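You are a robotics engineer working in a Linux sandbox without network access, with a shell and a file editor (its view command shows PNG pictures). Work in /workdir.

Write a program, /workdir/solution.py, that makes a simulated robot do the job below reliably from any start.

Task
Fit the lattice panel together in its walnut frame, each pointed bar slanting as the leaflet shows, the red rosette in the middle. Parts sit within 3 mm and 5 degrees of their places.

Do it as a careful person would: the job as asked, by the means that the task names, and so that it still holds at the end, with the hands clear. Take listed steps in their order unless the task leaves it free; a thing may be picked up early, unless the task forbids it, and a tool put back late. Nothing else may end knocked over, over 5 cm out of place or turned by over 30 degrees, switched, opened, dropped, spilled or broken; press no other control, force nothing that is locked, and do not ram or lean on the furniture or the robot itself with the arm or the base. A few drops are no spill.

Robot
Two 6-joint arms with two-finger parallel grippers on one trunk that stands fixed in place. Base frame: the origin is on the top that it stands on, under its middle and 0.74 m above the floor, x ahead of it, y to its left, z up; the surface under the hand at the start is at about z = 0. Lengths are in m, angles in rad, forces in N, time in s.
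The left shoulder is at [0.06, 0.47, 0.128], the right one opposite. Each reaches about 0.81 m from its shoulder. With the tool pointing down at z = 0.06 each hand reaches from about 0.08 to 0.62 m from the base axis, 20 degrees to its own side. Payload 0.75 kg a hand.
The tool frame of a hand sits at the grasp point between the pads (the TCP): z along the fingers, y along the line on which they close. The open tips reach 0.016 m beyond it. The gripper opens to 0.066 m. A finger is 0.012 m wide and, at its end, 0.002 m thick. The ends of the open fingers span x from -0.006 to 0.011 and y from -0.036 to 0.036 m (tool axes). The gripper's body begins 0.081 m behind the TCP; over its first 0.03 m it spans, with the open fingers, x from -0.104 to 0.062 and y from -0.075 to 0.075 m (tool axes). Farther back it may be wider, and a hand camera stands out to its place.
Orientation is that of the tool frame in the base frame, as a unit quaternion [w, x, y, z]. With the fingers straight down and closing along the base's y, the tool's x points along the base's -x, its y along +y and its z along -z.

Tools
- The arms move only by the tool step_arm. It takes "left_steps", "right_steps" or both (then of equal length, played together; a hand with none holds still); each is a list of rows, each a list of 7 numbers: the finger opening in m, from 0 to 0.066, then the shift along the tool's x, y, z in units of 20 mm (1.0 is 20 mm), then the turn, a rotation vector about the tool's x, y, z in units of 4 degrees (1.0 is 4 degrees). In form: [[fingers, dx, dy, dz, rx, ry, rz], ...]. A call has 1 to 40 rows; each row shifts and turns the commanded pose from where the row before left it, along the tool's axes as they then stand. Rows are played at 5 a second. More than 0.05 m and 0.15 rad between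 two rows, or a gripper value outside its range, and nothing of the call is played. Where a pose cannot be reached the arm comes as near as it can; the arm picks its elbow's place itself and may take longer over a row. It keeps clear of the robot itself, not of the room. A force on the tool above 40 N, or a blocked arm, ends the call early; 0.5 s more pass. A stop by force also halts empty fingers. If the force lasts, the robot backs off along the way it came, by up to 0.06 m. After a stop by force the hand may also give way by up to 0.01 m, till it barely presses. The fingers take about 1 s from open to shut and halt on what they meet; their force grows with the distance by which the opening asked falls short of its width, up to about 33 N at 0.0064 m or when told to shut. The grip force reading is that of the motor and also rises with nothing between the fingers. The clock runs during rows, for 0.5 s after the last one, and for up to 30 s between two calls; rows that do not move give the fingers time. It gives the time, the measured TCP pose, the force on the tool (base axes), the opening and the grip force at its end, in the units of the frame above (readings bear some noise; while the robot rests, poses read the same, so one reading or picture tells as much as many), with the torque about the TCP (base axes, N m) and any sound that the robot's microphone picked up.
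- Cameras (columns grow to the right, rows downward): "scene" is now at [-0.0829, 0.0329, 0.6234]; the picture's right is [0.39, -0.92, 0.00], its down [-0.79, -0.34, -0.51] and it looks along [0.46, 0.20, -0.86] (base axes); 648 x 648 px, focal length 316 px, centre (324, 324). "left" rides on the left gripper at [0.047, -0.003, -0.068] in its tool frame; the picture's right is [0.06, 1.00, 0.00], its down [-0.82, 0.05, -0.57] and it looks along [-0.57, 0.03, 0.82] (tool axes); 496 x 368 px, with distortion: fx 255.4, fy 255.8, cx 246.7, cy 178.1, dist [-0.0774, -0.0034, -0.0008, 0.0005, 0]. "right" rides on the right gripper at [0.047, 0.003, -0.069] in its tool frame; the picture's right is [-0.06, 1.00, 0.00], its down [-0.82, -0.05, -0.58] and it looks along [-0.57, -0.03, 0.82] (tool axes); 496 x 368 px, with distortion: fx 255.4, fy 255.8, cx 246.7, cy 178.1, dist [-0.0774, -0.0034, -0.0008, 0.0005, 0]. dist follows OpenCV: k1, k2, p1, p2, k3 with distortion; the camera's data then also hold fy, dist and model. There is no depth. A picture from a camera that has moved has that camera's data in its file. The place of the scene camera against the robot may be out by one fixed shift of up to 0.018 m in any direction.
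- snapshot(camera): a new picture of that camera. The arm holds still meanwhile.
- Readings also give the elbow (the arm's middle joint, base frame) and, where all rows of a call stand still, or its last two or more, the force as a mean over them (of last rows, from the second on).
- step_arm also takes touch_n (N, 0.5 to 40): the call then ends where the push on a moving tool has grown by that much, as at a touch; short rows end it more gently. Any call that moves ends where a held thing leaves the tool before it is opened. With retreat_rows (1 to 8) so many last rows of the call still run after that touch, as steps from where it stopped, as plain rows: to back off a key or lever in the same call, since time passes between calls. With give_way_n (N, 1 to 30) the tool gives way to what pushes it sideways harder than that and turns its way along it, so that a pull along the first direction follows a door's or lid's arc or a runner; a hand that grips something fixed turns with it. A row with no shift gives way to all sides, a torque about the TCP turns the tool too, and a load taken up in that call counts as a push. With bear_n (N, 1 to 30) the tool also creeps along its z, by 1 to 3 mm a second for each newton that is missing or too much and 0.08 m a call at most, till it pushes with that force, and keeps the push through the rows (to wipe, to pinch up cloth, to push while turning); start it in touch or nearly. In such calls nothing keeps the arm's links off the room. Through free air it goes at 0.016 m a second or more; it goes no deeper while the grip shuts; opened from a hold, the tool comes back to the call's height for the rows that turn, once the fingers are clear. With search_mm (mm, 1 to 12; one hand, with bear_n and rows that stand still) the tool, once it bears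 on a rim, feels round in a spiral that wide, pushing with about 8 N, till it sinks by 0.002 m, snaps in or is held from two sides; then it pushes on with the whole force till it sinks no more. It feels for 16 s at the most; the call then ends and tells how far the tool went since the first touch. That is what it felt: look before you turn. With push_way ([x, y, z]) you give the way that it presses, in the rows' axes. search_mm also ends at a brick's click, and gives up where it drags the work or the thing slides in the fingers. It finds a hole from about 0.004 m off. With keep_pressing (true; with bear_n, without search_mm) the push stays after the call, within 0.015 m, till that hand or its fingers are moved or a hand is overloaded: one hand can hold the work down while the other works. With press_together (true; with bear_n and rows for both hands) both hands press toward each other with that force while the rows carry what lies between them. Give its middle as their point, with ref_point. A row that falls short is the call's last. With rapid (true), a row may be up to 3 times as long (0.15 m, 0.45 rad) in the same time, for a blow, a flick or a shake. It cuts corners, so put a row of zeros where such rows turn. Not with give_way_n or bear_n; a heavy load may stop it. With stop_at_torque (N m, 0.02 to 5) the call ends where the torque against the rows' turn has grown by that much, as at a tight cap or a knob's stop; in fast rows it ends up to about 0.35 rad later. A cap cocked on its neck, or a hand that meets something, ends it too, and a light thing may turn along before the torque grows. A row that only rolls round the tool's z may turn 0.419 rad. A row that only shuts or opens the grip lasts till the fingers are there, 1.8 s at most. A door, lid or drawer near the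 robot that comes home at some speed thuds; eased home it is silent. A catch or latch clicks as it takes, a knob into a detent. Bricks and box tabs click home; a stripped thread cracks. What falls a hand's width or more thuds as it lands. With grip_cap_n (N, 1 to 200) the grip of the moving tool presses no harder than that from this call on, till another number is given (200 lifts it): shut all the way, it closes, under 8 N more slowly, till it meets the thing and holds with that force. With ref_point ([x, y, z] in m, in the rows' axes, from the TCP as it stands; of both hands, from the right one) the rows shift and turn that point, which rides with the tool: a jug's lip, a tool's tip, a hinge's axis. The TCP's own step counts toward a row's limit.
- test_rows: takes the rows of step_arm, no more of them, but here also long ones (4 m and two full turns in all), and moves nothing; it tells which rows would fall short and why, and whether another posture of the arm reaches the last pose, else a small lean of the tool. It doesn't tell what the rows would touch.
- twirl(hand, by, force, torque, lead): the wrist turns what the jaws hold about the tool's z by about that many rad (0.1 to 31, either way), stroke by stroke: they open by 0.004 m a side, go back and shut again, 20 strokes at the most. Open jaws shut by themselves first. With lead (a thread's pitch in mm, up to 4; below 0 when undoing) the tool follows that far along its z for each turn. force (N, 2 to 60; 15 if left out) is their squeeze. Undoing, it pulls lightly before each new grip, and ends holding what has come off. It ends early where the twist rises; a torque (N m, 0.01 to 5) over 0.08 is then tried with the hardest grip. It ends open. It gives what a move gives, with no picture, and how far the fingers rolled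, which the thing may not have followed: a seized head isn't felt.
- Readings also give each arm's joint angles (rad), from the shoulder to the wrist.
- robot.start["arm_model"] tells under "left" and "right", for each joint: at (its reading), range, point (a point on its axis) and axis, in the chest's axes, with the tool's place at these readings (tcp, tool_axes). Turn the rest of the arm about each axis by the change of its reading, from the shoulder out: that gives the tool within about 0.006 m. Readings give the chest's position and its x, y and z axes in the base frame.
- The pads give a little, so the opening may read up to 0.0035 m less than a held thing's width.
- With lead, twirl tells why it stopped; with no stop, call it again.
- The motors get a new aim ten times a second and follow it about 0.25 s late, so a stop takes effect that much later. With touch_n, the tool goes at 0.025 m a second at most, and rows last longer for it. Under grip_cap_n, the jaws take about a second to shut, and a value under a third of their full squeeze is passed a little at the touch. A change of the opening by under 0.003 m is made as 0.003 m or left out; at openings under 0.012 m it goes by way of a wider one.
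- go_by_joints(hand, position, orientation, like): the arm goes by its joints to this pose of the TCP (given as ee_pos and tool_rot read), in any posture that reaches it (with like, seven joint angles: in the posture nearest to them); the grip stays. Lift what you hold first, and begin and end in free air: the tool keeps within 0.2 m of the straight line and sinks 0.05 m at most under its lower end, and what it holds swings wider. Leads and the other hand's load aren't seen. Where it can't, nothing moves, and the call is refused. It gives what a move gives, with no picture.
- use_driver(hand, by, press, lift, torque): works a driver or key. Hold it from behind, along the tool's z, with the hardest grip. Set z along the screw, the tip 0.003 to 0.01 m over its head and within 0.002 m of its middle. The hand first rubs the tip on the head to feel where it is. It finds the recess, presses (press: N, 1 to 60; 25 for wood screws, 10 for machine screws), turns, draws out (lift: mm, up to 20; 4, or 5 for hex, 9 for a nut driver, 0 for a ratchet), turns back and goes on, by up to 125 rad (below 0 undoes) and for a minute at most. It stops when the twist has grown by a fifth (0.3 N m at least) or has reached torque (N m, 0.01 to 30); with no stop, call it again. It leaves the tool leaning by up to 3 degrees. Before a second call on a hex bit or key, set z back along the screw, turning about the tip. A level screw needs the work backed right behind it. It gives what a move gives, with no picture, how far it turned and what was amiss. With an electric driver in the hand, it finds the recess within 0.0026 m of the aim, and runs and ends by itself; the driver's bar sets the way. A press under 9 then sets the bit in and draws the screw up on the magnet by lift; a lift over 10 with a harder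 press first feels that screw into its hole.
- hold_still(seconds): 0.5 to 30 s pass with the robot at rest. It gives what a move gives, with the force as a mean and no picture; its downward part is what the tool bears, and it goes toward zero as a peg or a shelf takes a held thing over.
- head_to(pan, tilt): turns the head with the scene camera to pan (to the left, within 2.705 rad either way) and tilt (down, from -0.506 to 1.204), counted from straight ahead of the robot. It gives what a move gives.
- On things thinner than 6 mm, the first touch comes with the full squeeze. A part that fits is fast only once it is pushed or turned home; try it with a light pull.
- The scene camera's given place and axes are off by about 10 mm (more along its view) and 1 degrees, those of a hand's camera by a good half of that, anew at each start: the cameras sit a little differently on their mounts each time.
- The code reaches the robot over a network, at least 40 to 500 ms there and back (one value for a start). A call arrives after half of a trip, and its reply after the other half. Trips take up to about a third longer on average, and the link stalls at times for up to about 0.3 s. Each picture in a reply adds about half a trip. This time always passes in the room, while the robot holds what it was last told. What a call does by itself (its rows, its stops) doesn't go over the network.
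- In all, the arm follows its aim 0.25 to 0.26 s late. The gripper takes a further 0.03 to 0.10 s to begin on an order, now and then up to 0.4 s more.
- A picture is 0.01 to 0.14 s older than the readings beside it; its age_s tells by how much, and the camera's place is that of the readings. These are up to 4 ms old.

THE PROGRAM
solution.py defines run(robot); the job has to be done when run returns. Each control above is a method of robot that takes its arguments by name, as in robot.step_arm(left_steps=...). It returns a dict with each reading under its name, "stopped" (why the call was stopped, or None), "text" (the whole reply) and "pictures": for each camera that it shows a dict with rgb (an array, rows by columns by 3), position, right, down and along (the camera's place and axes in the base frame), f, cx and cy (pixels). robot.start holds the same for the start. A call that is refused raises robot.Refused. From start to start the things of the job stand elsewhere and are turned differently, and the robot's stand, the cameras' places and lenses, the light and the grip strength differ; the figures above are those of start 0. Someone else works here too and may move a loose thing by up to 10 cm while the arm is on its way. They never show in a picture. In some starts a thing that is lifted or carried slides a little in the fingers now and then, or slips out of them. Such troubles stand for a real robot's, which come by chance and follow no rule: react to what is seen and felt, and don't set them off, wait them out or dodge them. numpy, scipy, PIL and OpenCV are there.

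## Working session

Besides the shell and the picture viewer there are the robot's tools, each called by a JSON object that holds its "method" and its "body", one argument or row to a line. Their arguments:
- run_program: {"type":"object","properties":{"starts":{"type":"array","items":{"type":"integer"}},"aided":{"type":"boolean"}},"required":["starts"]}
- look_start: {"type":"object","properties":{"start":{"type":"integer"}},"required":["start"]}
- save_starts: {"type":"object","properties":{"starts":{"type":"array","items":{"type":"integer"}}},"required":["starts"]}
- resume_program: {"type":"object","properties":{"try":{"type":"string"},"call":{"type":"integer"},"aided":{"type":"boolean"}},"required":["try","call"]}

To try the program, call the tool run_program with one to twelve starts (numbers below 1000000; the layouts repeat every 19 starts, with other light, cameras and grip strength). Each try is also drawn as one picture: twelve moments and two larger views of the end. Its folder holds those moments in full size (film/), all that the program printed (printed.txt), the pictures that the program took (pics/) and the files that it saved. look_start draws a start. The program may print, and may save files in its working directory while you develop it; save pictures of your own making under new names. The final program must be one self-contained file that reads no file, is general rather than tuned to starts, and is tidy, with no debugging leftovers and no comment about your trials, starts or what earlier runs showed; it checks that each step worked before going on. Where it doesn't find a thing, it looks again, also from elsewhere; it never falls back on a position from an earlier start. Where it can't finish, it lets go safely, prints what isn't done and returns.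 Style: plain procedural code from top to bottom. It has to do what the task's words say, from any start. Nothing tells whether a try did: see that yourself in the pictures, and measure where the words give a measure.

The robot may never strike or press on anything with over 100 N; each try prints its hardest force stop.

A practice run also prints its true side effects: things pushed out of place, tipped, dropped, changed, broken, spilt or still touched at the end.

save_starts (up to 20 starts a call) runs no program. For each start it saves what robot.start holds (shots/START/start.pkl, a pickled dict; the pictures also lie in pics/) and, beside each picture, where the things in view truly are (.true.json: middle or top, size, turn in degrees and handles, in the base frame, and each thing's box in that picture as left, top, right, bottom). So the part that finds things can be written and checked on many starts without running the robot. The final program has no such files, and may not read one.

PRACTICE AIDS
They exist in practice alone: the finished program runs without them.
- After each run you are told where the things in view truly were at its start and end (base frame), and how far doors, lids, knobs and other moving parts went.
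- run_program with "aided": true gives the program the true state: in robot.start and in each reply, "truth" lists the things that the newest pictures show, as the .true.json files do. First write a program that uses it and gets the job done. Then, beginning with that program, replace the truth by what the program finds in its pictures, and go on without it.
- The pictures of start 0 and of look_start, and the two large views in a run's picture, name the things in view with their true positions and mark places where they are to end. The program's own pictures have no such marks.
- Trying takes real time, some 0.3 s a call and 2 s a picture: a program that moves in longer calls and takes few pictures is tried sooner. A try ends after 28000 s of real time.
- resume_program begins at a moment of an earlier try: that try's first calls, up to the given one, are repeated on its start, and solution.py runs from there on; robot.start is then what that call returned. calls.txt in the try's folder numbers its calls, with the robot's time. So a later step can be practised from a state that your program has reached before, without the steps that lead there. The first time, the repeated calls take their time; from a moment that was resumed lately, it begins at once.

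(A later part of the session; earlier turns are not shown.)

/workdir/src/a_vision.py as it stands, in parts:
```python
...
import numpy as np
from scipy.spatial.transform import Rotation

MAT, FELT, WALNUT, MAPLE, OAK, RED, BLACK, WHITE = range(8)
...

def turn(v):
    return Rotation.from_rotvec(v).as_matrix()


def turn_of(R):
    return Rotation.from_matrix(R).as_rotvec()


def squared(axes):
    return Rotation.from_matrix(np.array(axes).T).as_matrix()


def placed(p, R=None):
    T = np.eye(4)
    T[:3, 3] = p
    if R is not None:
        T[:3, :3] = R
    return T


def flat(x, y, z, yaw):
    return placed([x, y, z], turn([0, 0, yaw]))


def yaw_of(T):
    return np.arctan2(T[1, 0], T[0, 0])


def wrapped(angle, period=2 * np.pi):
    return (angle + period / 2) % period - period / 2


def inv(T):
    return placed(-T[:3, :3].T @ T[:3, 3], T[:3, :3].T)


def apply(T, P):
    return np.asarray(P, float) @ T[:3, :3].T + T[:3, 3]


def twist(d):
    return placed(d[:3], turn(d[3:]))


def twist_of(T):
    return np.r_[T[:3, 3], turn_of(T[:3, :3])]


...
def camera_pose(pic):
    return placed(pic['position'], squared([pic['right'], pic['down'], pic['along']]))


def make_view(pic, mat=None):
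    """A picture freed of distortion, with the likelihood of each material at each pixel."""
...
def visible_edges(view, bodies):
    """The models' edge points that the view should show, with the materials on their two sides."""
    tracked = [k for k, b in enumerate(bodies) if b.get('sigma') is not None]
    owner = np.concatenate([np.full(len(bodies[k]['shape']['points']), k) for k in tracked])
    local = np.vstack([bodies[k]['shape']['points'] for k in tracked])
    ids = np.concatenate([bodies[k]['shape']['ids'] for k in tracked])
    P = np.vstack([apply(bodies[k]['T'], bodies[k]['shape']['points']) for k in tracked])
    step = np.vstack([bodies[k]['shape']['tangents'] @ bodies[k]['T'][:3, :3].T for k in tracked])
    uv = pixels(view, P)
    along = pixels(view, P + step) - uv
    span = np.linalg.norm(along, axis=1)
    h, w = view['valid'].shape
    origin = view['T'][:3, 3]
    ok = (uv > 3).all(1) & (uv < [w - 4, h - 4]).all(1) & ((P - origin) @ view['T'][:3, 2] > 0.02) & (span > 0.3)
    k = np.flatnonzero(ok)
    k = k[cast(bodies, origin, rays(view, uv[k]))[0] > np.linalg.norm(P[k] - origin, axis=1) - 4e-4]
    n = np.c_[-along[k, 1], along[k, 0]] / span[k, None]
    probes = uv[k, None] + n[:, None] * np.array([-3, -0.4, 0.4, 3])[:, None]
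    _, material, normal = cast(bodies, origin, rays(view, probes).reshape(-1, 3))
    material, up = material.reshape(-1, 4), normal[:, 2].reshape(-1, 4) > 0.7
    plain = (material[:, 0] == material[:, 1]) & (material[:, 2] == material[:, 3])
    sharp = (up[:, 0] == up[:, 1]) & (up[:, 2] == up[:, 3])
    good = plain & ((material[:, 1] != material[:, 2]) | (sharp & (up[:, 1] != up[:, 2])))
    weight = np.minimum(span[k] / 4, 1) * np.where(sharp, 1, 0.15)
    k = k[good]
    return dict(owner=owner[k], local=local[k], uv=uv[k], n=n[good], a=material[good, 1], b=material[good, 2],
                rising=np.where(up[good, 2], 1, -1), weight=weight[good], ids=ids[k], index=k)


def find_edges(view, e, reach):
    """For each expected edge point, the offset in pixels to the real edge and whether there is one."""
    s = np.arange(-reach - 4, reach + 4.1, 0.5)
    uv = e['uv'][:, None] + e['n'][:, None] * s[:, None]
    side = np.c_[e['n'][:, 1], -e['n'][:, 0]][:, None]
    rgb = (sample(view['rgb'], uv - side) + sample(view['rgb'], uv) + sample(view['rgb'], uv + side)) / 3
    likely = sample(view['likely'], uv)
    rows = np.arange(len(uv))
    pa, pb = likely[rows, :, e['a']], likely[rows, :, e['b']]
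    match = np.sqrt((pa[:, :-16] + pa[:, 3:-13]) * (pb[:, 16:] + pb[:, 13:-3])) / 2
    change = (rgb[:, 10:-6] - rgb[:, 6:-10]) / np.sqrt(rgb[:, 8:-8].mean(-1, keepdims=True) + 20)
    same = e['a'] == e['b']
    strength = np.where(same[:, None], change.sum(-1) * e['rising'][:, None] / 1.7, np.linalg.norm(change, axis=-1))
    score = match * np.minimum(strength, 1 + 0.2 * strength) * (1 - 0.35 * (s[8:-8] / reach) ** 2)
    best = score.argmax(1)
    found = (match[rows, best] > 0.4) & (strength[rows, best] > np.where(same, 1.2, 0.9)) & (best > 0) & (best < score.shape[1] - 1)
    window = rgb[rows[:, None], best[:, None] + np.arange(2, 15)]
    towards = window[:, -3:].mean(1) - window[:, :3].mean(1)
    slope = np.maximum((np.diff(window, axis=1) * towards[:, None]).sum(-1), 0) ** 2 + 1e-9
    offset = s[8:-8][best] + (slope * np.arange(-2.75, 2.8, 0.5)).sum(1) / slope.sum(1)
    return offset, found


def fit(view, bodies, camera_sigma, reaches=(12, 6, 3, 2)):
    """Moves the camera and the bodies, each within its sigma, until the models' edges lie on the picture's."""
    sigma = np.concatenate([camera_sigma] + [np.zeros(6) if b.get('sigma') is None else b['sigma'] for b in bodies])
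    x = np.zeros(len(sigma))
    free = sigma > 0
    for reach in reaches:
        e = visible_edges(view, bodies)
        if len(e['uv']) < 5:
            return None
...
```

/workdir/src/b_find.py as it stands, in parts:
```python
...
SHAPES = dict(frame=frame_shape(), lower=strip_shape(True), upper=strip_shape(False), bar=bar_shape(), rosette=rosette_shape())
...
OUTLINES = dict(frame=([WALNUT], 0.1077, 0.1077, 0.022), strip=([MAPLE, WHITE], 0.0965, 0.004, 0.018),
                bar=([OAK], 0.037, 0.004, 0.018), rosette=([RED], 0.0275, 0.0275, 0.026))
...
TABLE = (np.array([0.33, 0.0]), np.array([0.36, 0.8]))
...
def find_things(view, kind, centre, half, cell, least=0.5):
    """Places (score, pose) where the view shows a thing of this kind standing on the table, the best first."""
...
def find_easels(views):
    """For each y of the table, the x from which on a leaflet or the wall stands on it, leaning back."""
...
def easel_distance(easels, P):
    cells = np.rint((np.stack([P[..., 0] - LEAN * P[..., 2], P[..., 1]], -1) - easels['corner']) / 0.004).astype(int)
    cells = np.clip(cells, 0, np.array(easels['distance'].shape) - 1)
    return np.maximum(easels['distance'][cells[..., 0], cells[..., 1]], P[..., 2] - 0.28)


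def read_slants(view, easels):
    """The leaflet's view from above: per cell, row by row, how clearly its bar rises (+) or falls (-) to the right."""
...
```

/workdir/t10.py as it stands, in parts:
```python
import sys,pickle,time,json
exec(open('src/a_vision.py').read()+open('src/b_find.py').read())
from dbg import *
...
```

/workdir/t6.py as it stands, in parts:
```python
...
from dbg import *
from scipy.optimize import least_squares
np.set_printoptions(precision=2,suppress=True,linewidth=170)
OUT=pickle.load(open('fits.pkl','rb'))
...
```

View /workdir/v/a.png

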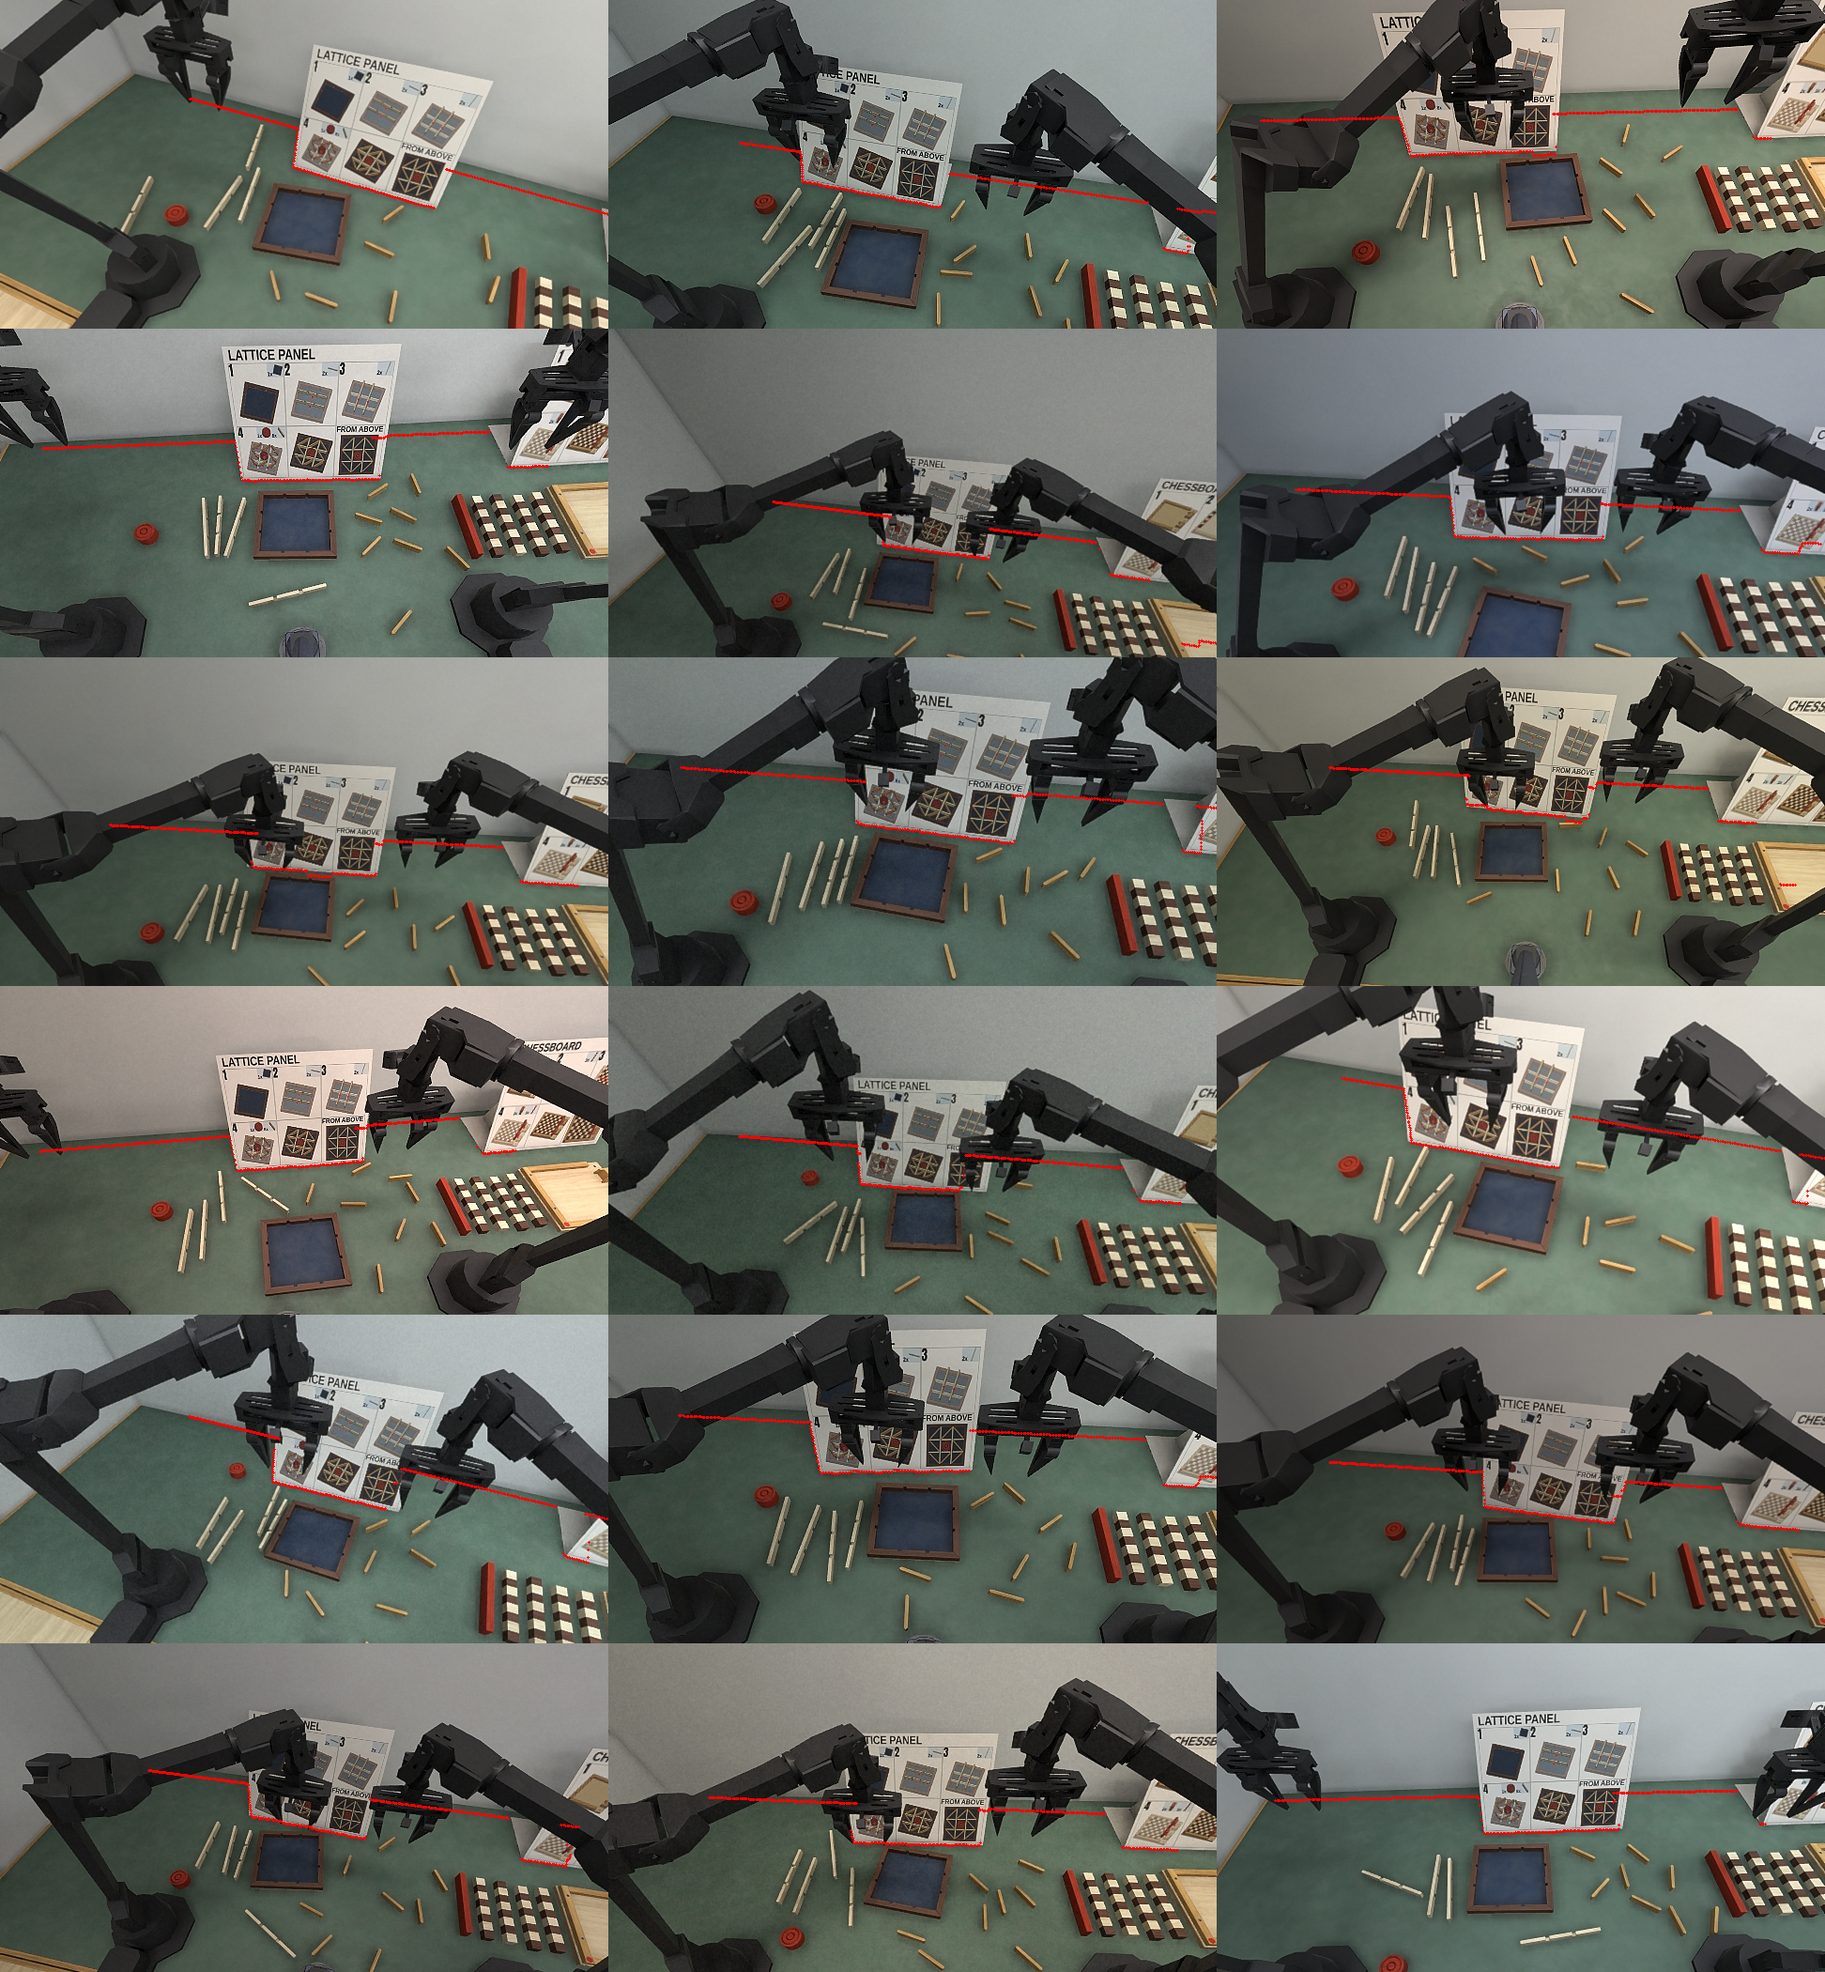

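```bash
cd /workdir && python3 - <<'E'
s=open('src/a_vision.py').read()
i=s.index('def fit(view')
s=s[:i]+'''def fit(view, bodies, reaches=(12, 6, 3, 2)):
    """Moves the bodies, each within its sigma, until their edges lie on the picture's. Those that ride also move with the first.
    Each gets its support: the share of its edges in sight that were met."""
    sigma = np.concatenate([b.get('sigma', np.zeros(6)) for b in bodies])
    rides = np.array([b.get('rides', False) for b in bodies])
    x, free = np.zeros(len(sigma)), sigma > 0
    for b in bodies:
        b.update(support=0.0, met=0.0)
    for reach in reaches:
        e = visible_edges(view, bodies)
        if len(e['uv']) < 5:
            return None
        offset, found, hidden = find_edges(view, e, reach)
        target = e['uv'] + e['n'] * offset[:, None]
        for tolerance in (reach, reach * 0.6, reach * 0.35, reach * 0.25):
            Ts = inv(view['T']) @ np.array([b['T'] for b in bodies])
            X = np.einsum('nij,nj->ni', Ts[e['owner'], :3, :3], e['local']) + Ts[e['owner'], :3, 3]
            error = ((target - X[:, :2] / X[:, 2:] * view['f'] - view['c']) * e['n']).sum(1)
            g = view['f'] / X[:, 2:] * np.c_[e['n'], -(e['n'] * X[:, :2]).sum(1) / X[:, 2]]
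            J = np.zeros((len(X), len(sigma)))
            for k, T in enumerate(Ts):
                moved = (e['owner'] == k) | (rides[e['owner']] & (k == 0))
                J[moved, 6 * k:6 * k + 6] = np.c_[g[moved] @ T[:3, :3], np.cross(X[moved] - T[:3, 3], g[moved]) @ T[:3, :3]]
            J = J[:, free] * sigma[free]
            weight = found * e['weight'] / (1 + (error / tolerance) ** 2) ** 2 / (0.35 + 0.1 * reach) ** 2
            H = J.T @ (J * weight[:, None]) + np.eye(free.sum())
            d = np.zeros(len(sigma))
            d[free] = np.linalg.solve(H, J.T @ (weight * error) - x[free] / sigma[free]) * sigma[free]
            x += d
            carry = bodies[0]['T'] @ twist(d[:6]) @ inv(bodies[0]['T'])
            for k, b in enumerate(bodies):
                b['T'] = (carry @ b['T'] if rides[k] else b['T']) @ twist(d[6 * k:6 * k + 6])
    e.update(error=error, found=found, good=found & (np.abs(error) < 1.1), hidden=hidden)
    cov = np.zeros((len(sigma), len(sigma)))
    cov[np.ix_(free, free)] = np.linalg.inv(H) * np.outer(sigma[free], sigma[free])
    for k, b in enumerate(bodies):
        weight = e['weight'] * (e['owner'] == k)
        met = weight[e['good']].sum()
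        b.update(met=met, support=met / (weight[e['good'] | ~hidden].sum() + 1), cov=cov[6 * k:6 * k + 6, 6 * k:6 * k + 6])
    return e
'''
s=s.replace("if b.get('sigma') is not None]","if 'sigma' in b]")
s=s.replace('''    return offset, found
''','''    middle = likely[:, len(s) // 2 - 5:len(s) // 2 + 6]
    hidden = (middle[..., BLACK] + 1 - middle.sum(-1)).max(1) > 0.5
    return offset, found, hidden
''').replace("the offset in pixels to the real edge and whether there is one.","the offset in pixels to the real edge, whether there is one, and whether a finger hides it.")
s=s.replace('''def turn(v):
    return Rotation.from_rotvec(v).as_matrix()
''','''def turn(v):
    return cv2.Rodrigues(np.array(v, float))[0]
''')
s=s.replace("from scipy.spatial","from scipy.optimize import least_squares\nfrom scipy.spatial")
open('src/a_vision.py','w').write(s)
E
cat > src/c_arm.py <<'E'


# ---------------------------------------------------------------- the arms

JOINTS = [0, 1, 3, 4, 5, 6]
FRICTION = np.array([4, 10, 6.5, 2.5, 3, 4]) * 1e-3
OPEN = 0.066
TRAVEL = 0.08
DOWN = np.diag([1.0, -1.0, -1.0])
HAND = np.array([(x, y, z) for z in (-0.081, -0.111) for x, y in
                 ((-0.104, -0.03), (-0.104, 0.03), (-0.03, -0.075), (-0.03, 0.075), (0.035, -0.075), (0.035, 0.075), (0.062, 0))]
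                + [(0, y, z) for y, z in ((-0.03, 0.01), (0.03, 0.01), (-0.05, -0.04), (0.05, -0.04))]
                + [(0.06, 0, -0.06), (-0.104, 0, -0.15)] + [(x, y, -0.2) for x in (-0.045, 0.045) for y in (-0.045, 0.045)])


def make_arm(start, hand):
    model = start['arm_model'][hand]
    chest = placed(start['chest position'], squared(start['chest axes']))
    axes = np.array(model['axis'])[JOINTS] @ chest[:3, :3].T
    home = chest @ placed(model['tcp'], squared(model['tool_axes']))
    at = np.array(model['at'])[JOINTS]
    return dict(hand=hand, at=at, read=at, home=home, aim=home, limits=np.array(model['range'])[JOINTS],
                axes=axes / np.linalg.norm(axes, axis=1)[:, None], points=apply(chest, np.array(model['point'])[JOINTS]),
                mount=inv(home) @ camera_pose(start['pictures'][hand]), errors=np.zeros(12), sag=np.zeros(6), way=np.zeros(6),
                opening=OPEN, width=start[hand + '_gripper_width'], load=np.zeros((0, 3)), parked=False)


def forward(arm, q, jacobian=False):
    R, t = np.eye(3), np.zeros(3)
    axes, points = np.zeros((6, 3)), np.zeros((6, 3))
    for j in range(6):
        axes[j], points[j] = R @ arm['axes'][j], R @ arm['points'][j] + t
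        S = turn(axes[j] * (q[j] - arm['at'][j]))
        R, t = S @ R, S @ (t - points[j]) + points[j]
    T = placed(t, R) @ arm['home']
    return (T, np.c_[np.cross(axes, T[:3, 3] - points), axes].T) if jacobian else T


def gap(A, B):
    """The shift and the turn from pose A to pose B, in base axes."""
    return np.r_[B[:3, 3] - A[:3, 3], turn_of(B[:3, :3] @ A[:3, :3].T)]


def solve(arm, T, q):
    q = np.array(q, float)
    for _ in range(15):
        now, J = forward(arm, q, True)
        error = gap(now, T)
        if np.abs(error).max() < 2e-5:
            return q
        step = np.linalg.solve(J.T @ J + 1e-6 * np.eye(6), J.T @ error)
        q += step * min(1, 0.5 / np.abs(step).max())
    return None


def wrist_reach(arm, T):
    return np.linalg.norm(apply(T, [0, 0, -0.2]) - arm['points'][1])


def posture(arm, T):
    """The joint angles, elbow up, that put the tool at T with some room to spare; None if there are none."""
    if not 0.15 < wrist_reach(arm, T) < 0.592:
        return None
    out = apply(T, [0, 0, -0.2]) - arm['points'][1]
    side, bearing = np.sign(arm['axes'][0, 2]), np.arctan2(out[1], out[0])
    spread, rise = np.arccos(np.linalg.norm(out) / 0.607), np.arctan2(out[2], np.hypot(*out[:2]))
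    q = np.array([side * bearing, 1.37 - rise - spread, 0.2 + 2 * spread, 0, np.pi / 2 + rise - spread, 0])
    now, J = forward(arm, q, True)
    q[5] = np.sign(J[5, 5]) * wrapped(yaw_of(T) - yaw_of(now))
    q = solve(arm, T, q)
    if q is None:
        return None
    q[5] = wrapped(q[5] - arm['errors'][5]) + arm['errors'][5]
    room = np.minimum(q - arm['errors'][:6] - arm['limits'][:, 0], arm['limits'][:, 1] - q + arm['errors'][:6])
    return q if room.min() > 0.09 and q[4] > 0.2 else None


def joints(arm):
    return arm['read'] + arm['errors'][:6]


def tool(arm):
    return forward(arm, joints(arm))


def true_camera(arm, read, errors):
    return forward(arm, read + errors[:6]) @ arm['mount'] @ twist(errors[6:])


def take_reading(job, reply):
    for hand, arm in job['arms'].items():
        q = np.array(reply[hand + '_joint angles'])[JOINTS]
        T, J = forward(arm, q, True)
        arm['read'] = q + np.linalg.pinv(J[:3]) @ (reply[hand + '_ee_pos'] - T[:3, 3])
        arm['width'] = reply[hand + '_gripper_width']


def look(job, arm):
    picture = job['robot'].snapshot(camera=arm['hand'])['pictures'][arm['hand']]
    view = make_view(picture, arm.get('mat'))
    read = solve(arm, view['T'] @ inv(arm['mount']), arm['read'])
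    arm.update(mat=view['mat'], read=arm['read'] if read is None else read)
    view['T'] = true_camera(arm, arm['read'], arm['errors'])
    return view


def follow(job, arm, path, opening=None, touching=False):
    """Takes the arm through these joint angles, a row each, aiming past the joints' friction. False if it was stopped."""
    arm['opening'] = arm['opening'] if opening is None else opening
    arm['parked'] = False
    first = last = joints(arm)
    rows = []
    for q in path:
        moves = np.abs(q - last) > 0.0012
        arm['way'], last = np.where(moves, np.sign(q - last), arm['way']), np.where(moves, q, last)
        asked = q - arm['errors'][:6] - arm['sag'] + arm['way'] * FRICTION
        aim = forward(arm, asked)
        step = twist_of(inv(arm['aim']) @ aim)
        n = int(max(np.linalg.norm(step[:3]) / 0.048, np.linalg.norm(step[3:]) / 0.145)) + 1
        for k in range(n):
            shift = turn(-step[3:] * k / n) @ step[:3] / n
            rows.append([float(v) for v in (arm['opening'], *shift / 0.02, *step[3:] / n / np.radians(4))])
        arm['aim'] = aim
    for k in range(0, len(rows), 40):
        reply = job['robot'].step_arm(**{arm['hand'] + '_steps': rows[k:k + 40]})
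        take_reading(job, reply)
        if reply['stopped'] or 'out of reach' in reply['text']:
            arm.update(aim=forward(arm, arm['read']), way=np.zeros(6))
            return False
    if not touching:
        lag = arm['read'] - asked
        trust = np.clip(np.abs(joints(arm) - first) / 0.01, 0, 0.8)
        arm['sag'] = np.clip(arm['sag'] + trust * (lag + arm['way'] * FRICTION - arm['sag']), lag - FRICTION, lag + FRICTION)
    return True


def between(A, B, t):
    d = gap(A, B) * t
    return placed(A[:3, 3] + d[:3], turn(d[3:]) @ A[:3, :3])


def glide(job, arm, poses, opening=None, touching=False, pace=0.02):
    """Takes the tool in straight lines through these poses, by pace a row at the most."""
    path, A = [joints(arm)], tool(arm)
    for B in poses:
        d = gap(A, B)
        n = int(max(np.linalg.norm(d[:3]), 0.15 * np.linalg.norm(d[3:])) / pace) + 1
        for k in range(1, n + 1):
            path.append(solve(arm, between(A, B, k / n), path[-1]))
            if path[-1] is None:
                return False
        A = B
    return follow(job, arm, path[1:], opening, touching)


def settle(job, arm, T, within=0.001, tries=4):
    """Corrects the tool's pose until the readings put it at T."""
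    for _ in range(tries):
        error = gap(tool(arm), T)
        if max(np.linalg.norm(error[:3]), 0.1 * np.linalg.norm(error[3:])) < within:
            return True
        if not glide(job, arm, [T]):
            return False
    return np.linalg.norm(gap(tool(arm), T)[:3]) < 0.004


def grip(job, arm, opening, rows=1):
    """Moves the fingers alone."""
    arm['opening'] = opening
    take_reading(job, job['robot'].step_arm(**{arm['hand'] + '_steps': [[opening, 0, 0, 0, 0, 0, 0]] * rows}))


def raised(T, height):
    return placed([0, 0, height]) @ T


def clearance(job, arm, T, load=None):
    """How far the hand at T, with what it holds, stays from the leaflets, the trunk and the arms' bases."""
    P = apply(T, np.vstack([HAND, arm['load'] if load is None else load]))
    room = min(easel_distance(job['easels'], P).min(), (np.hypot(P[:, 0], P[:, 1]) - np.where(P[:, 2] < 0.09, 0.055, 0.04)).min())
    for other in job['arms'].values():
        off = np.linalg.norm(P[:, :2] - other['points'][1, :2], axis=1)
        room = min(room, np.maximum(off - np.where(P[:, 2] < 0.03, 0.1, 0.07), P[:, 2] - 0.17).min())
    return room


def spread_out(arm, stops):
    path = []
    for a, b in zip(stops, stops[1:]):
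        speed = forward(arm, (a + b) / 2, True)[1] @ (b - a)
        n = int(max(np.linalg.norm(speed[:3]) / 0.035, np.linalg.norm(speed[3:]) / 0.125)) + 1
        path += [a + (b - a) * k / n for k in range(1, n + 1)]
    return path


def travel(job, arm, T, opening=None):
    """Takes the tool to T above the things on the table, by the shortest way round that stays clear."""
    for other in job['arms'].values():
        if other is not arm and not other['parked'] and not park(job, other):
            return False
    return swing(job, arm, T, opening)


def swing(job, arm, T, opening=None):
    now = tool(arm)
    if now[2, 3] < TRAVEL - 0.015 and not glide(job, arm, [raised(now, TRAVEL - now[2, 3])]):
        return False
    a, b, goal = joints(arm), posture(arm, raised(T, max(0, TRAVEL - T[2, 3]))), posture(arm, T)
    if b is None or goal is None:
        return False
    ways = [[a, b], [a, np.r_[a[:5], b[5]], b], [a, np.r_[b[:5], a[5]], b]]
    for radius in (0.44, 0.36, 0.28):
        tucked = posture(arm, placed(np.r_[arm['points'][1, :2] + [radius, 0], max(now[2, 3], TRAVEL + 0.01)], turn([0, 0, np.pi]) @ DOWN))
        via = [[np.r_[waist, tucked[1:5], roll] for roll in (a[5], b[5])] for waist in (a[0], b[0])]
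        ways += [[a, via[0][0], via[1][1], b], [a, via[0][0], via[0][1], via[1][1], b], [a, via[0][0], via[1][0], via[1][1], b]]
    best = None
    for stops in ways:
        path = spread_out(arm, stops + [goal])
        poses = [forward(arm, q) for q in path]
        room = np.array([min(clearance(job, arm, P), P[2, 3] - min(TRAVEL, T[2, 3]) + 0.04) for P in poses])
        cost = len(path) + 3000 * np.maximum(0.02 - room, 0).max() + 300 * np.maximum(0.02 - room, 0).sum()
        if best is None or cost < best[0]:
            best = cost, path
        if room.min() > 0.02 and stops is ways[0]:
            break
    return follow(job, arm, best[1], opening)


def park(job, arm):
    T = placed(np.r_[arm['points'][1, :2] + [0.27, 0], 0.27], turn([0, 0, np.pi]) @ DOWN)
    arm['parked'] = swing(job, arm, T)
    return arm['parked']
E
cat > src/d_survey.py <<'E'


# ---------------------------------------------------------------- looking round and calibrating

ARM_SIGMA = np.r_[0.012, 0.012, 0.012, 0.03, 0.03, 0.06, 0.004, 0.004, 0.004, 0.01, 0.01, 0.01]


def scene_views(job):
    views = []
    for arm in job['arms'].values():
        if not arm['parked']:
            park(job, arm)
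    for pan in (0.45, 0.0, -0.45):
        job['robot'].head_to(pan=pan, tilt=1.0)
        views.append(make_view(job['robot'].snapshot(camera='scene')['pictures']['scene']))
    return views


def level(T, z=0.0):
    return flat(T[0, 3], T[1, 3], z, yaw_of(T))


def frame_in(view, near, half, cell, least=0.4):
    """The frame as a view of uncertain pose shows it, fitted with full freedom; None if it isn't found."""
    for _, T in find_things(view, 'frame', near, half, cell, least)[:1]:
        body = dict(shape=SHAPES['frame'], T=T, sigma=np.r_[0.02, 0.02, 0.012, 0.04, 0.04, 0.06])
        span = view['f'] * 0.012 / np.linalg.norm(view['T'][:3, 3] - T[:3, 3])
        if fit(view, [body], [max(2, round(span * k)) for k in (1.5, 1, 0.5, 0.25, 0, 0)]) and body['support'] > 0.45 and body['met'] > 40:
            return body
    return None


def adjust(job):
    """Finds the joints' offsets, the cameras' seats and the frame's place that best explain all sightings of the frame."""
    arms = list(job['arms'].values())
    sigma = np.r_[ARM_SIGMA, ARM_SIGMA, 0.03, 0.03, 0.1]
    guess = job['frame']

    def misfit(z):
        x = z * sigma
        frame = guess @ flat(x[24], x[25], 0, x[26])
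        out = [z]
        for k, arm in enumerate(arms):
            for read, seen, whiten in arm['sightings']:
                out.append(whiten @ twist_of(inv(true_camera(arm, read, x[12 * k:12 * k + 12]) @ seen) @ frame))
        return np.concatenate(out)

    result = least_squares(misfit, np.r_[arms[0]['errors'], arms[1]['errors'], 0, 0, 0] / sigma, loss='soft_l1', f_scale=3, max_nfev=15)
    x = result.x * sigma
    job['frame'] = guess @ flat(x[24], x[25], 0, x[26])
    for k, arm in enumerate(arms):
        arm['errors'] = x[12 * k:12 * k + 12]
    return result


def calibrate(job, arm):
    """Looks at the frame from several sides to learn where the hand and its camera truly are."""
    for bearing, back, height, aside in ((0, 0.13, 0.16, 0), (-0.8, 0.09, 0.09, -0.3), (-1.6, 0.11, 0.15, 0), (0, 0.07, 0.08, 0.3),
                                         (0.8, 0.11, 0.15, 0.3), (1.6, 0.09, 0.09, 0), (0, 0.18, 0.1, -0.3)):
        centre, shoulder = job['frame'][:2, 3], arm['points'][1, :2]
        way = np.arctan2(*(shoulder - centre)[::-1]) + bearing
        spot = centre + back * np.array([np.cos(way), np.sin(way)])
        for radius in np.arange(min(0.55, np.linalg.norm(spot - shoulder)), 0.22, -0.03):
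            spot = shoulder + (spot - shoulder) * radius / np.linalg.norm(spot - shoulder)
            T = flat(*spot, height, np.arctan2(*(spot - centre)[::-1]) + aside) @ placed([0, 0, 0], DOWN)
            if posture(arm, T) is not None and clearance(job, arm, T) > 0.04:
                break
        else:
            continue
        if not travel(job, arm, T, OPEN):
            continue
        view = look(job, arm)
        body = frame_in(view, centre, 0.06, 0.003, 0.25)
        if body is not None:
            turned = flat(0, 0, 0, np.round((yaw_of(job['frame']) - yaw_of(body['T'])) / (np.pi / 2)) * np.pi / 2)
            cov = np.kron(np.eye(2), turned[:3, :3].T) @ body['cov'] @ np.kron(np.eye(2), turned[:3, :3])
            whiten = np.linalg.inv(np.linalg.cholesky(4 * cov + np.diag(np.r_[[3e-4] * 3, [1.5e-3] * 3] ** 2)))
            arm['sightings'].append((arm['read'], inv(view['T']) @ body['T'] @ turned, whiten))
            job['adjusted'] = adjust(job)
    return len(arm['sightings']) >= 3


def list_parts(job, views):
    """What the scene views show of loose parts on the table."""
    parts = []
    for kind, count in (('strip', 4), ('bar', 8), ('rosette', 1)):
        found = sorted((f for view in views for f in find_things(view, kind, *TABLE, 0.003, 0.52)), key=lambda f: -f[0])
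        for _, T in found:
            same = any(p['kind'] == kind and (np.abs(apply(inv(p['T']), T[:3, 3])[:2]) < [OUTLINES[kind][1], 0.016]).all() for p in parts)
            if not same and easel_distance(job['easels'], T[:3, 3]) > 0:
                parts.append(dict(kind=kind, T=T))
    return parts


def align_scene(job, views):
    """Corrects the scene views' poses by the frame, whose place the hands have measured."""
    for view in views:
        body = frame_in(view, job['frame'][:2, 3], 0.06, 0.003)
        if body is not None:
            turned = flat(0, 0, 0, np.round((yaw_of(job['frame']) - yaw_of(body['T'])) / (np.pi / 2)) * np.pi / 2)
            view['T'] = job['frame'] @ inv(body['T'] @ turned) @ view['T']
    job['easels'] = find_easels(views)


def begin(robot):
    job = dict(robot=robot, arms={hand: dict(make_arm(robot.start, hand), sightings=[]) for hand in ('left', 'right')})
    job['easels'] = find_easels([make_view(robot.start['pictures']['scene'])])
    views = scene_views(job)
    job['easels'] = find_easels(views)
    job['frame'] = max((f for view in views for f in find_things(view, 'frame', *TABLE, 0.004)), key=lambda f: f[0])[1]
    job['slants'] = [read_slants(view, job['easels']) for view in views]
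    for arm in job['arms'].values():
        calibrate(job, arm)
    align_scene(job, views)
    job['parts'] = list_parts(job, views)
    return job
E
cat > src/x_debug.py <<'E'


import os, pickle, time
np.set_printoptions(precision=1, suppress=True, linewidth=190)
START = int(os.getcwd().split('start')[-1]) if 'start' in os.getcwd() else 0
LOG = []
DBG = dict(truth=None, time=0, n=0, reply=None)


def draw(view, e=None, s=1):
    im = cv2.resize(view['rgb'].astype(np.uint8), None, fx=s, fy=s, interpolation=cv2.INTER_CUBIC)
    if e is not None:
        for uv, f, g, h in zip(e['uv'], e['found'], e['good'], e['hidden']):
            cv2.circle(im, tuple(int(round(v)) for v in (uv + 0.5) * s - 0.5), s // 2, (0, 255, 0) if g else (0, 0, 255) if h else (255, 0, 0) if f else (255, 0, 255), -1)
    return im


def save(name, view, e=None, s=2):
    DBG['n'] += 1
    cv2.imwrite('d%03d_%s.jpg' % (DBG['n'], name), draw(view, e, s)[..., ::-1])


def mm(d):
    return np.r_[np.asarray(d[:3]) * 1e3, np.degrees(d[3:])]


def truth(name):
    return [t for t in DBG['truth'] or [] if name in t['name']]


class Spy:
    def __init__(self, robot):
        self.robot, self.start, self.Refused = robot, robot.start, robot.Refused
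        DBG['truth'] = robot.start.get('truth')

    def __getattr__(self, name):
        def call(**kw):
            r = getattr(self.robot, name)(**kw)
            if r.get('truth'):
                DBG['truth'] = r['truth']
            if 'time' in r:
                DBG['time'] = r['time']
            if name == 'step_arm':
                DBG['reply'] = r
                extra = [l for l in r['text'].split('\n') if not l.startswith(('time', 'left_', 'right_', 'chest', 'head', 'left joints', 'right joints', 'truth'))]
                if r['stopped'] or extra:
                    print('  t=%.0f' % DBG['time'], 'STOP' if r['stopped'] else 'note', r['stopped'], [x[:200] for x in extra[:3]])
            LOG.append((name, kw, r))
            return r
        return call


def dump(job):
    pickle.dump((job['robot'].start, LOG, {k: v for k, v in job.items() if k != 'robot'}), open('log.pkl', 'wb'))
E
cat > e3.py <<'E'


def grasp_pose(kind, along=0.0, pitch=0.0):
    tip = [along, 0, -0.004 + 0.005 * abs(np.sin(pitch))]
    return placed(tip, turn([0, pitch, 0]) @ DOWN) @ placed([-0.0035, 0, -0.016])


def locate(job, arm, kind, T, half):
    view = look(job, arm)
    found = find_things(view, 'strip' if kind in ('lower', 'upper') else kind, T[:2, 3], half, 0.0015, 0.4)
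    if not found:
        save('notfound', view)
        return None
    P = min(found, key=lambda f: np.linalg.norm(f[1][:2, 3] - T[:2, 3]))[1]
    if P[:3, 0] @ T[:3, 0] < 0:
        P = P @ flat(0, 0, 0, np.pi)
    body = dict(shape=SHAPES[kind], T=P, sigma=np.array([0.004, 0.004, 0.0003, 0, 0, 0.06]))
    e = fit(view, [body], (8, 4, 2, 2))
    print('locate', kind, [round(float(f[0]), 2) for f in found], mm(twist_of(inv(T) @ body['T'])), 'support %.2f met %.0f' % (body['support'], body['met']))
    save('locate', view, e)
    return body['T']


def pick(job, arm, kind, P, along):
    G = grasp_pose(kind, along)
    options = [Q for Q in (P, P @ flat(0, 0, 0, np.pi)) if posture(arm, Q @ G) is not None]
    P = max(options, key=lambda Q: min(clearance(job, arm, Q @ G), 0.04) - 0.001 * abs(posture(arm, Q @ G)[5]))
    travel(job, arm, raised(P @ G, 0.065), OPEN)
    P = locate(job, arm, kind, P, 0.03)
    glide(job, arm, [raised(P @ G, 0.022)], 0.03)
    print('hover err', mm(gap(tool(arm), raised(P @ G, 0.022))))
    settle(job, arm, raised(P @ G, 0.022))
    print('hover err', mm(gap(tool(arm), raised(P @ G, 0.022))))
    P = locate(job, arm, kind, P, 0.01)
    glide(job, arm, [P @ G], pace=0.008)
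    print('down err', mm(gap(tool(arm), P @ G)))
    settle(job, arm, P @ G, tries=2)
    print('down err', mm(gap(tool(arm), P @ G)))
    grip(job, arm, 0.0)
    print('width', arm['width'], DBG['reply'][arm['hand'] + '_grasp_force'], mm(gap(tool(arm), P @ G)))
    held = inv(tool(arm)) @ P
    glide(job, arm, [raised(tool(arm), 0.05)])
    view = look(job, arm)
    body = dict(shape=SHAPES[kind], T=tool(arm) @ held, sigma=np.array([0.002, 0.002, 0.001, 0.01, 0.02, 0.03]))
    e = fit(view, [body], (10, 5, 2, 2))
    save('held', view, e)
    now = inv(tool(arm)) @ body['T']
    print('held', mm(twist_of(inv(held) @ now)), 'in tool', mm(twist_of(now @ placed([0, 0, 0], DOWN))), 'support %.2f met %.0f' % (body['support'], body['met']), 'sd', mm(np.sqrt(np.diag(body['cov']))) * 10, arm['width'])
    return now


def show(job, arm, held):
    other = job['arms']['right']
    travel(job, arm, placed([0.25, 0.06, 0.13], turn([0, 0, np.pi]) @ DOWN))
    c = (tool(arm) @ held)[:3, 3]
    for yaw, dist in ((0, 0.12), (-0.9, 0.12), (-1.45, 0.14)):
        swing(job, arm, placed([0.25, 0.06, 0.13], turn([0, 0, np.pi + yaw]) @ DOWN))
        # right camera looks along +y, level
        cam = placed(c + [0, -dist, 0.0], np.array([[1, 0, 0], [0, 0, -1], [0, 1, 0]], float).T @ turn([0, 0, np.pi]))
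        T = cam @ inv(other['mount'])
        q = posture(other, placed(T[:3, 3] + [0, -0.03, 0], turn([0, 0, -np.pi / 2]) @ turn([0, 0.9, 0]) @ DOWN))
        print('show q', q)
        if q is not None:
            follow(job, other, spread_out(other, [joints(other), q]), OPEN)
            save('side', look(job, other))
    park(job, other)


def put(job, arm, P, held):
    travel(job, arm, raised(P @ inv(held), 0.03))
    settle(job, arm, raised(P @ inv(held), 0.01))
    glide(job, arm, [P @ inv(held)], pace=0.004, touching=True)


def run(robot):
    job = begin(Spy(robot))
    try:
        r = job['adjusted']
        sd = np.sqrt(np.diag(np.linalg.inv(r.jac.T @ r.jac)))
        for k, arm in enumerate(job['arms'].values()):
            print(arm['hand'], len(arm['sightings']), 'dq', np.degrees(arm['errors'][:6]), 'mount', mm(arm['errors'][6:]), 'sd', sd[12 * k:12 * k + 12] * ARM_SIGMA * 1e3)
        print('res', r.fun[27:].reshape(-1, 6))
        print('t', DBG['time'], 'frame', job['frame'][:2, 3] * 1e3, np.degrees(yaw_of(job['frame'])), [t for t in robot.start['truth'] if 'frame' in t['name']], job['slants'])
        C = np.array([t['centre'] for t in robot.start['truth']])
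        print([(p['kind'], round(np.linalg.norm(C[:, :2] - p['T'][:2, 3], axis=1).min() * 1e3)) for p in job['parts']])
        arm = job['arms']['left']
        for kind in ('bar', 'strip'):
            ok = [p for p in job['parts'] if p['kind'] == kind and 0.25 < wrist_reach(arm, p['T'] @ grasp_pose(kind)) < 0.56 and np.hypot(*p['T'][:2, 3]) > 0.16 and p['T'][0, 3] < 0.42]
            if not ok:
                continue
            P = min(ok, key=lambda p: wrist_reach(arm, p['T'] @ grasp_pose(kind)))['T']
            t = min(robot.start['truth'], key=lambda t: np.linalg.norm(np.array(t['centre'][:2]) - P[:2, 3]))
            name = 'bar' if kind == 'bar' else 'lower' if t['tilt'] == 0 else 'upper'
            held = pick(job, arm, name, P, 0.0 if kind == 'bar' else 0.055)
            P = raised(tool(arm), -0.05) @ held
            P = level(P, 0.009)
            show(job, arm, held)
            put(job, arm, P, held)
            T = tool(arm)
            for dz in (0, 1, 2, 3, 4, 6, 8, 10):
                glide(job, arm, [raised(P @ inv(held), -dz * 1e-3)], touching=True)
                print('press', dz, mm(gap(T, tool(arm))), DBG['reply']['left_wrist_force'], DBG['reply']['left_ft_torque'])
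            save('pressed', look(job, arm))
            glide(job, arm, [P @ inv(held)], touching=True)
            grip(job, arm, 0.025)
            glide(job, arm, [raised(tool(arm), 0.05)])
        # push the frame from inside with shut fingers
        F = job['frame']
        at = lambda y, z: F @ flat(-0.03, y, z, np.pi) @ placed([0, 0, 0], DOWN)
        travel(job, arm, at(0.075, 0.06), 0.0)
        settle(job, arm, at(0.075, 0.03))
        for y in np.arange(0.084, 0.112, 0.003):
            glide(job, arm, [at(y, 0.03)], touching=y > 0.088)
            view = look(job, arm)
            body = dict(shape=SHAPES['frame'], T=job['frame'], sigma=np.r_[0.005, 0.005, 0.001, 0.003, 0.003, 0.03])
            e = fit(view, [body], (15, 8, 4, 2))
            job['frame'] = level(body['T'])
            print('push', round(y * 1e3), mm(twist_of(inv(at(0, 0.03)) @ tool(arm))), 'frame', mm(twist_of(inv(F) @ body['T'])), '%.2f' % body['support'], DBG['reply']['left_wrist_force'])
        save('pushed', view, e)
        glide(job, arm, [at(0.08, 0.03), at(0.08, 0.08)])
        print(robot.test_rows(left_steps=[[0.0, 0, 0, -1, 0, 0, 0], [0.0, 40, 0, 0, 0, 0, 0]]))
        park(job, arm)
    finally:
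        dump(job)
E
cat src/a_vision.py src/b_find.py src/c_arm.py src/d_survey.py src/x_debug.py e3.py > solution.py
cat > t11.py <<'E'
import pickle,time
exec(open('solution.py').read())
np.set_printoptions(precision=2)
st=pickle.load(open('shots/3/start.pkl','rb'))
for h in('left','right'):
    arm=make_arm(st,h);t0=time.time();bad=0
    for k in range(200):
        r=np.random.uniform(0.15,0.58);a=np.random.uniform(-1.8,1.8);y=np.random.uniform(-2.9,2.9)
        T=flat(*(arm['points'][1,:2]+[r*np.cos(a),r*np.sin(a)]),np.random.uniform(0.02,0.1),a+np.pi+y)@placed([0,0,0],turn([0,np.random.uniform(-.3,.3),0])@DOWN)
        q=posture(arm,T)
        if q is None and 0.15<wrist_reach(arm,T)<0.592:print(h,r,y,wrist_reach(arm,T))
    print(time.time()-t0,posture(arm,placed(np.r_[arm['points'][1, :2] + [0.27, 0], 0.27], turn([0, 0, np.pi]) @ DOWN)))
E
python3 t11.py
```

```text
0.1388094425201416 [-0.   -0.29  1.73 -0.    1.7  -0.  ]
0.14032745361328125 [ 0.   -0.29  1.73 -0.    1.7  -0.  ]
```

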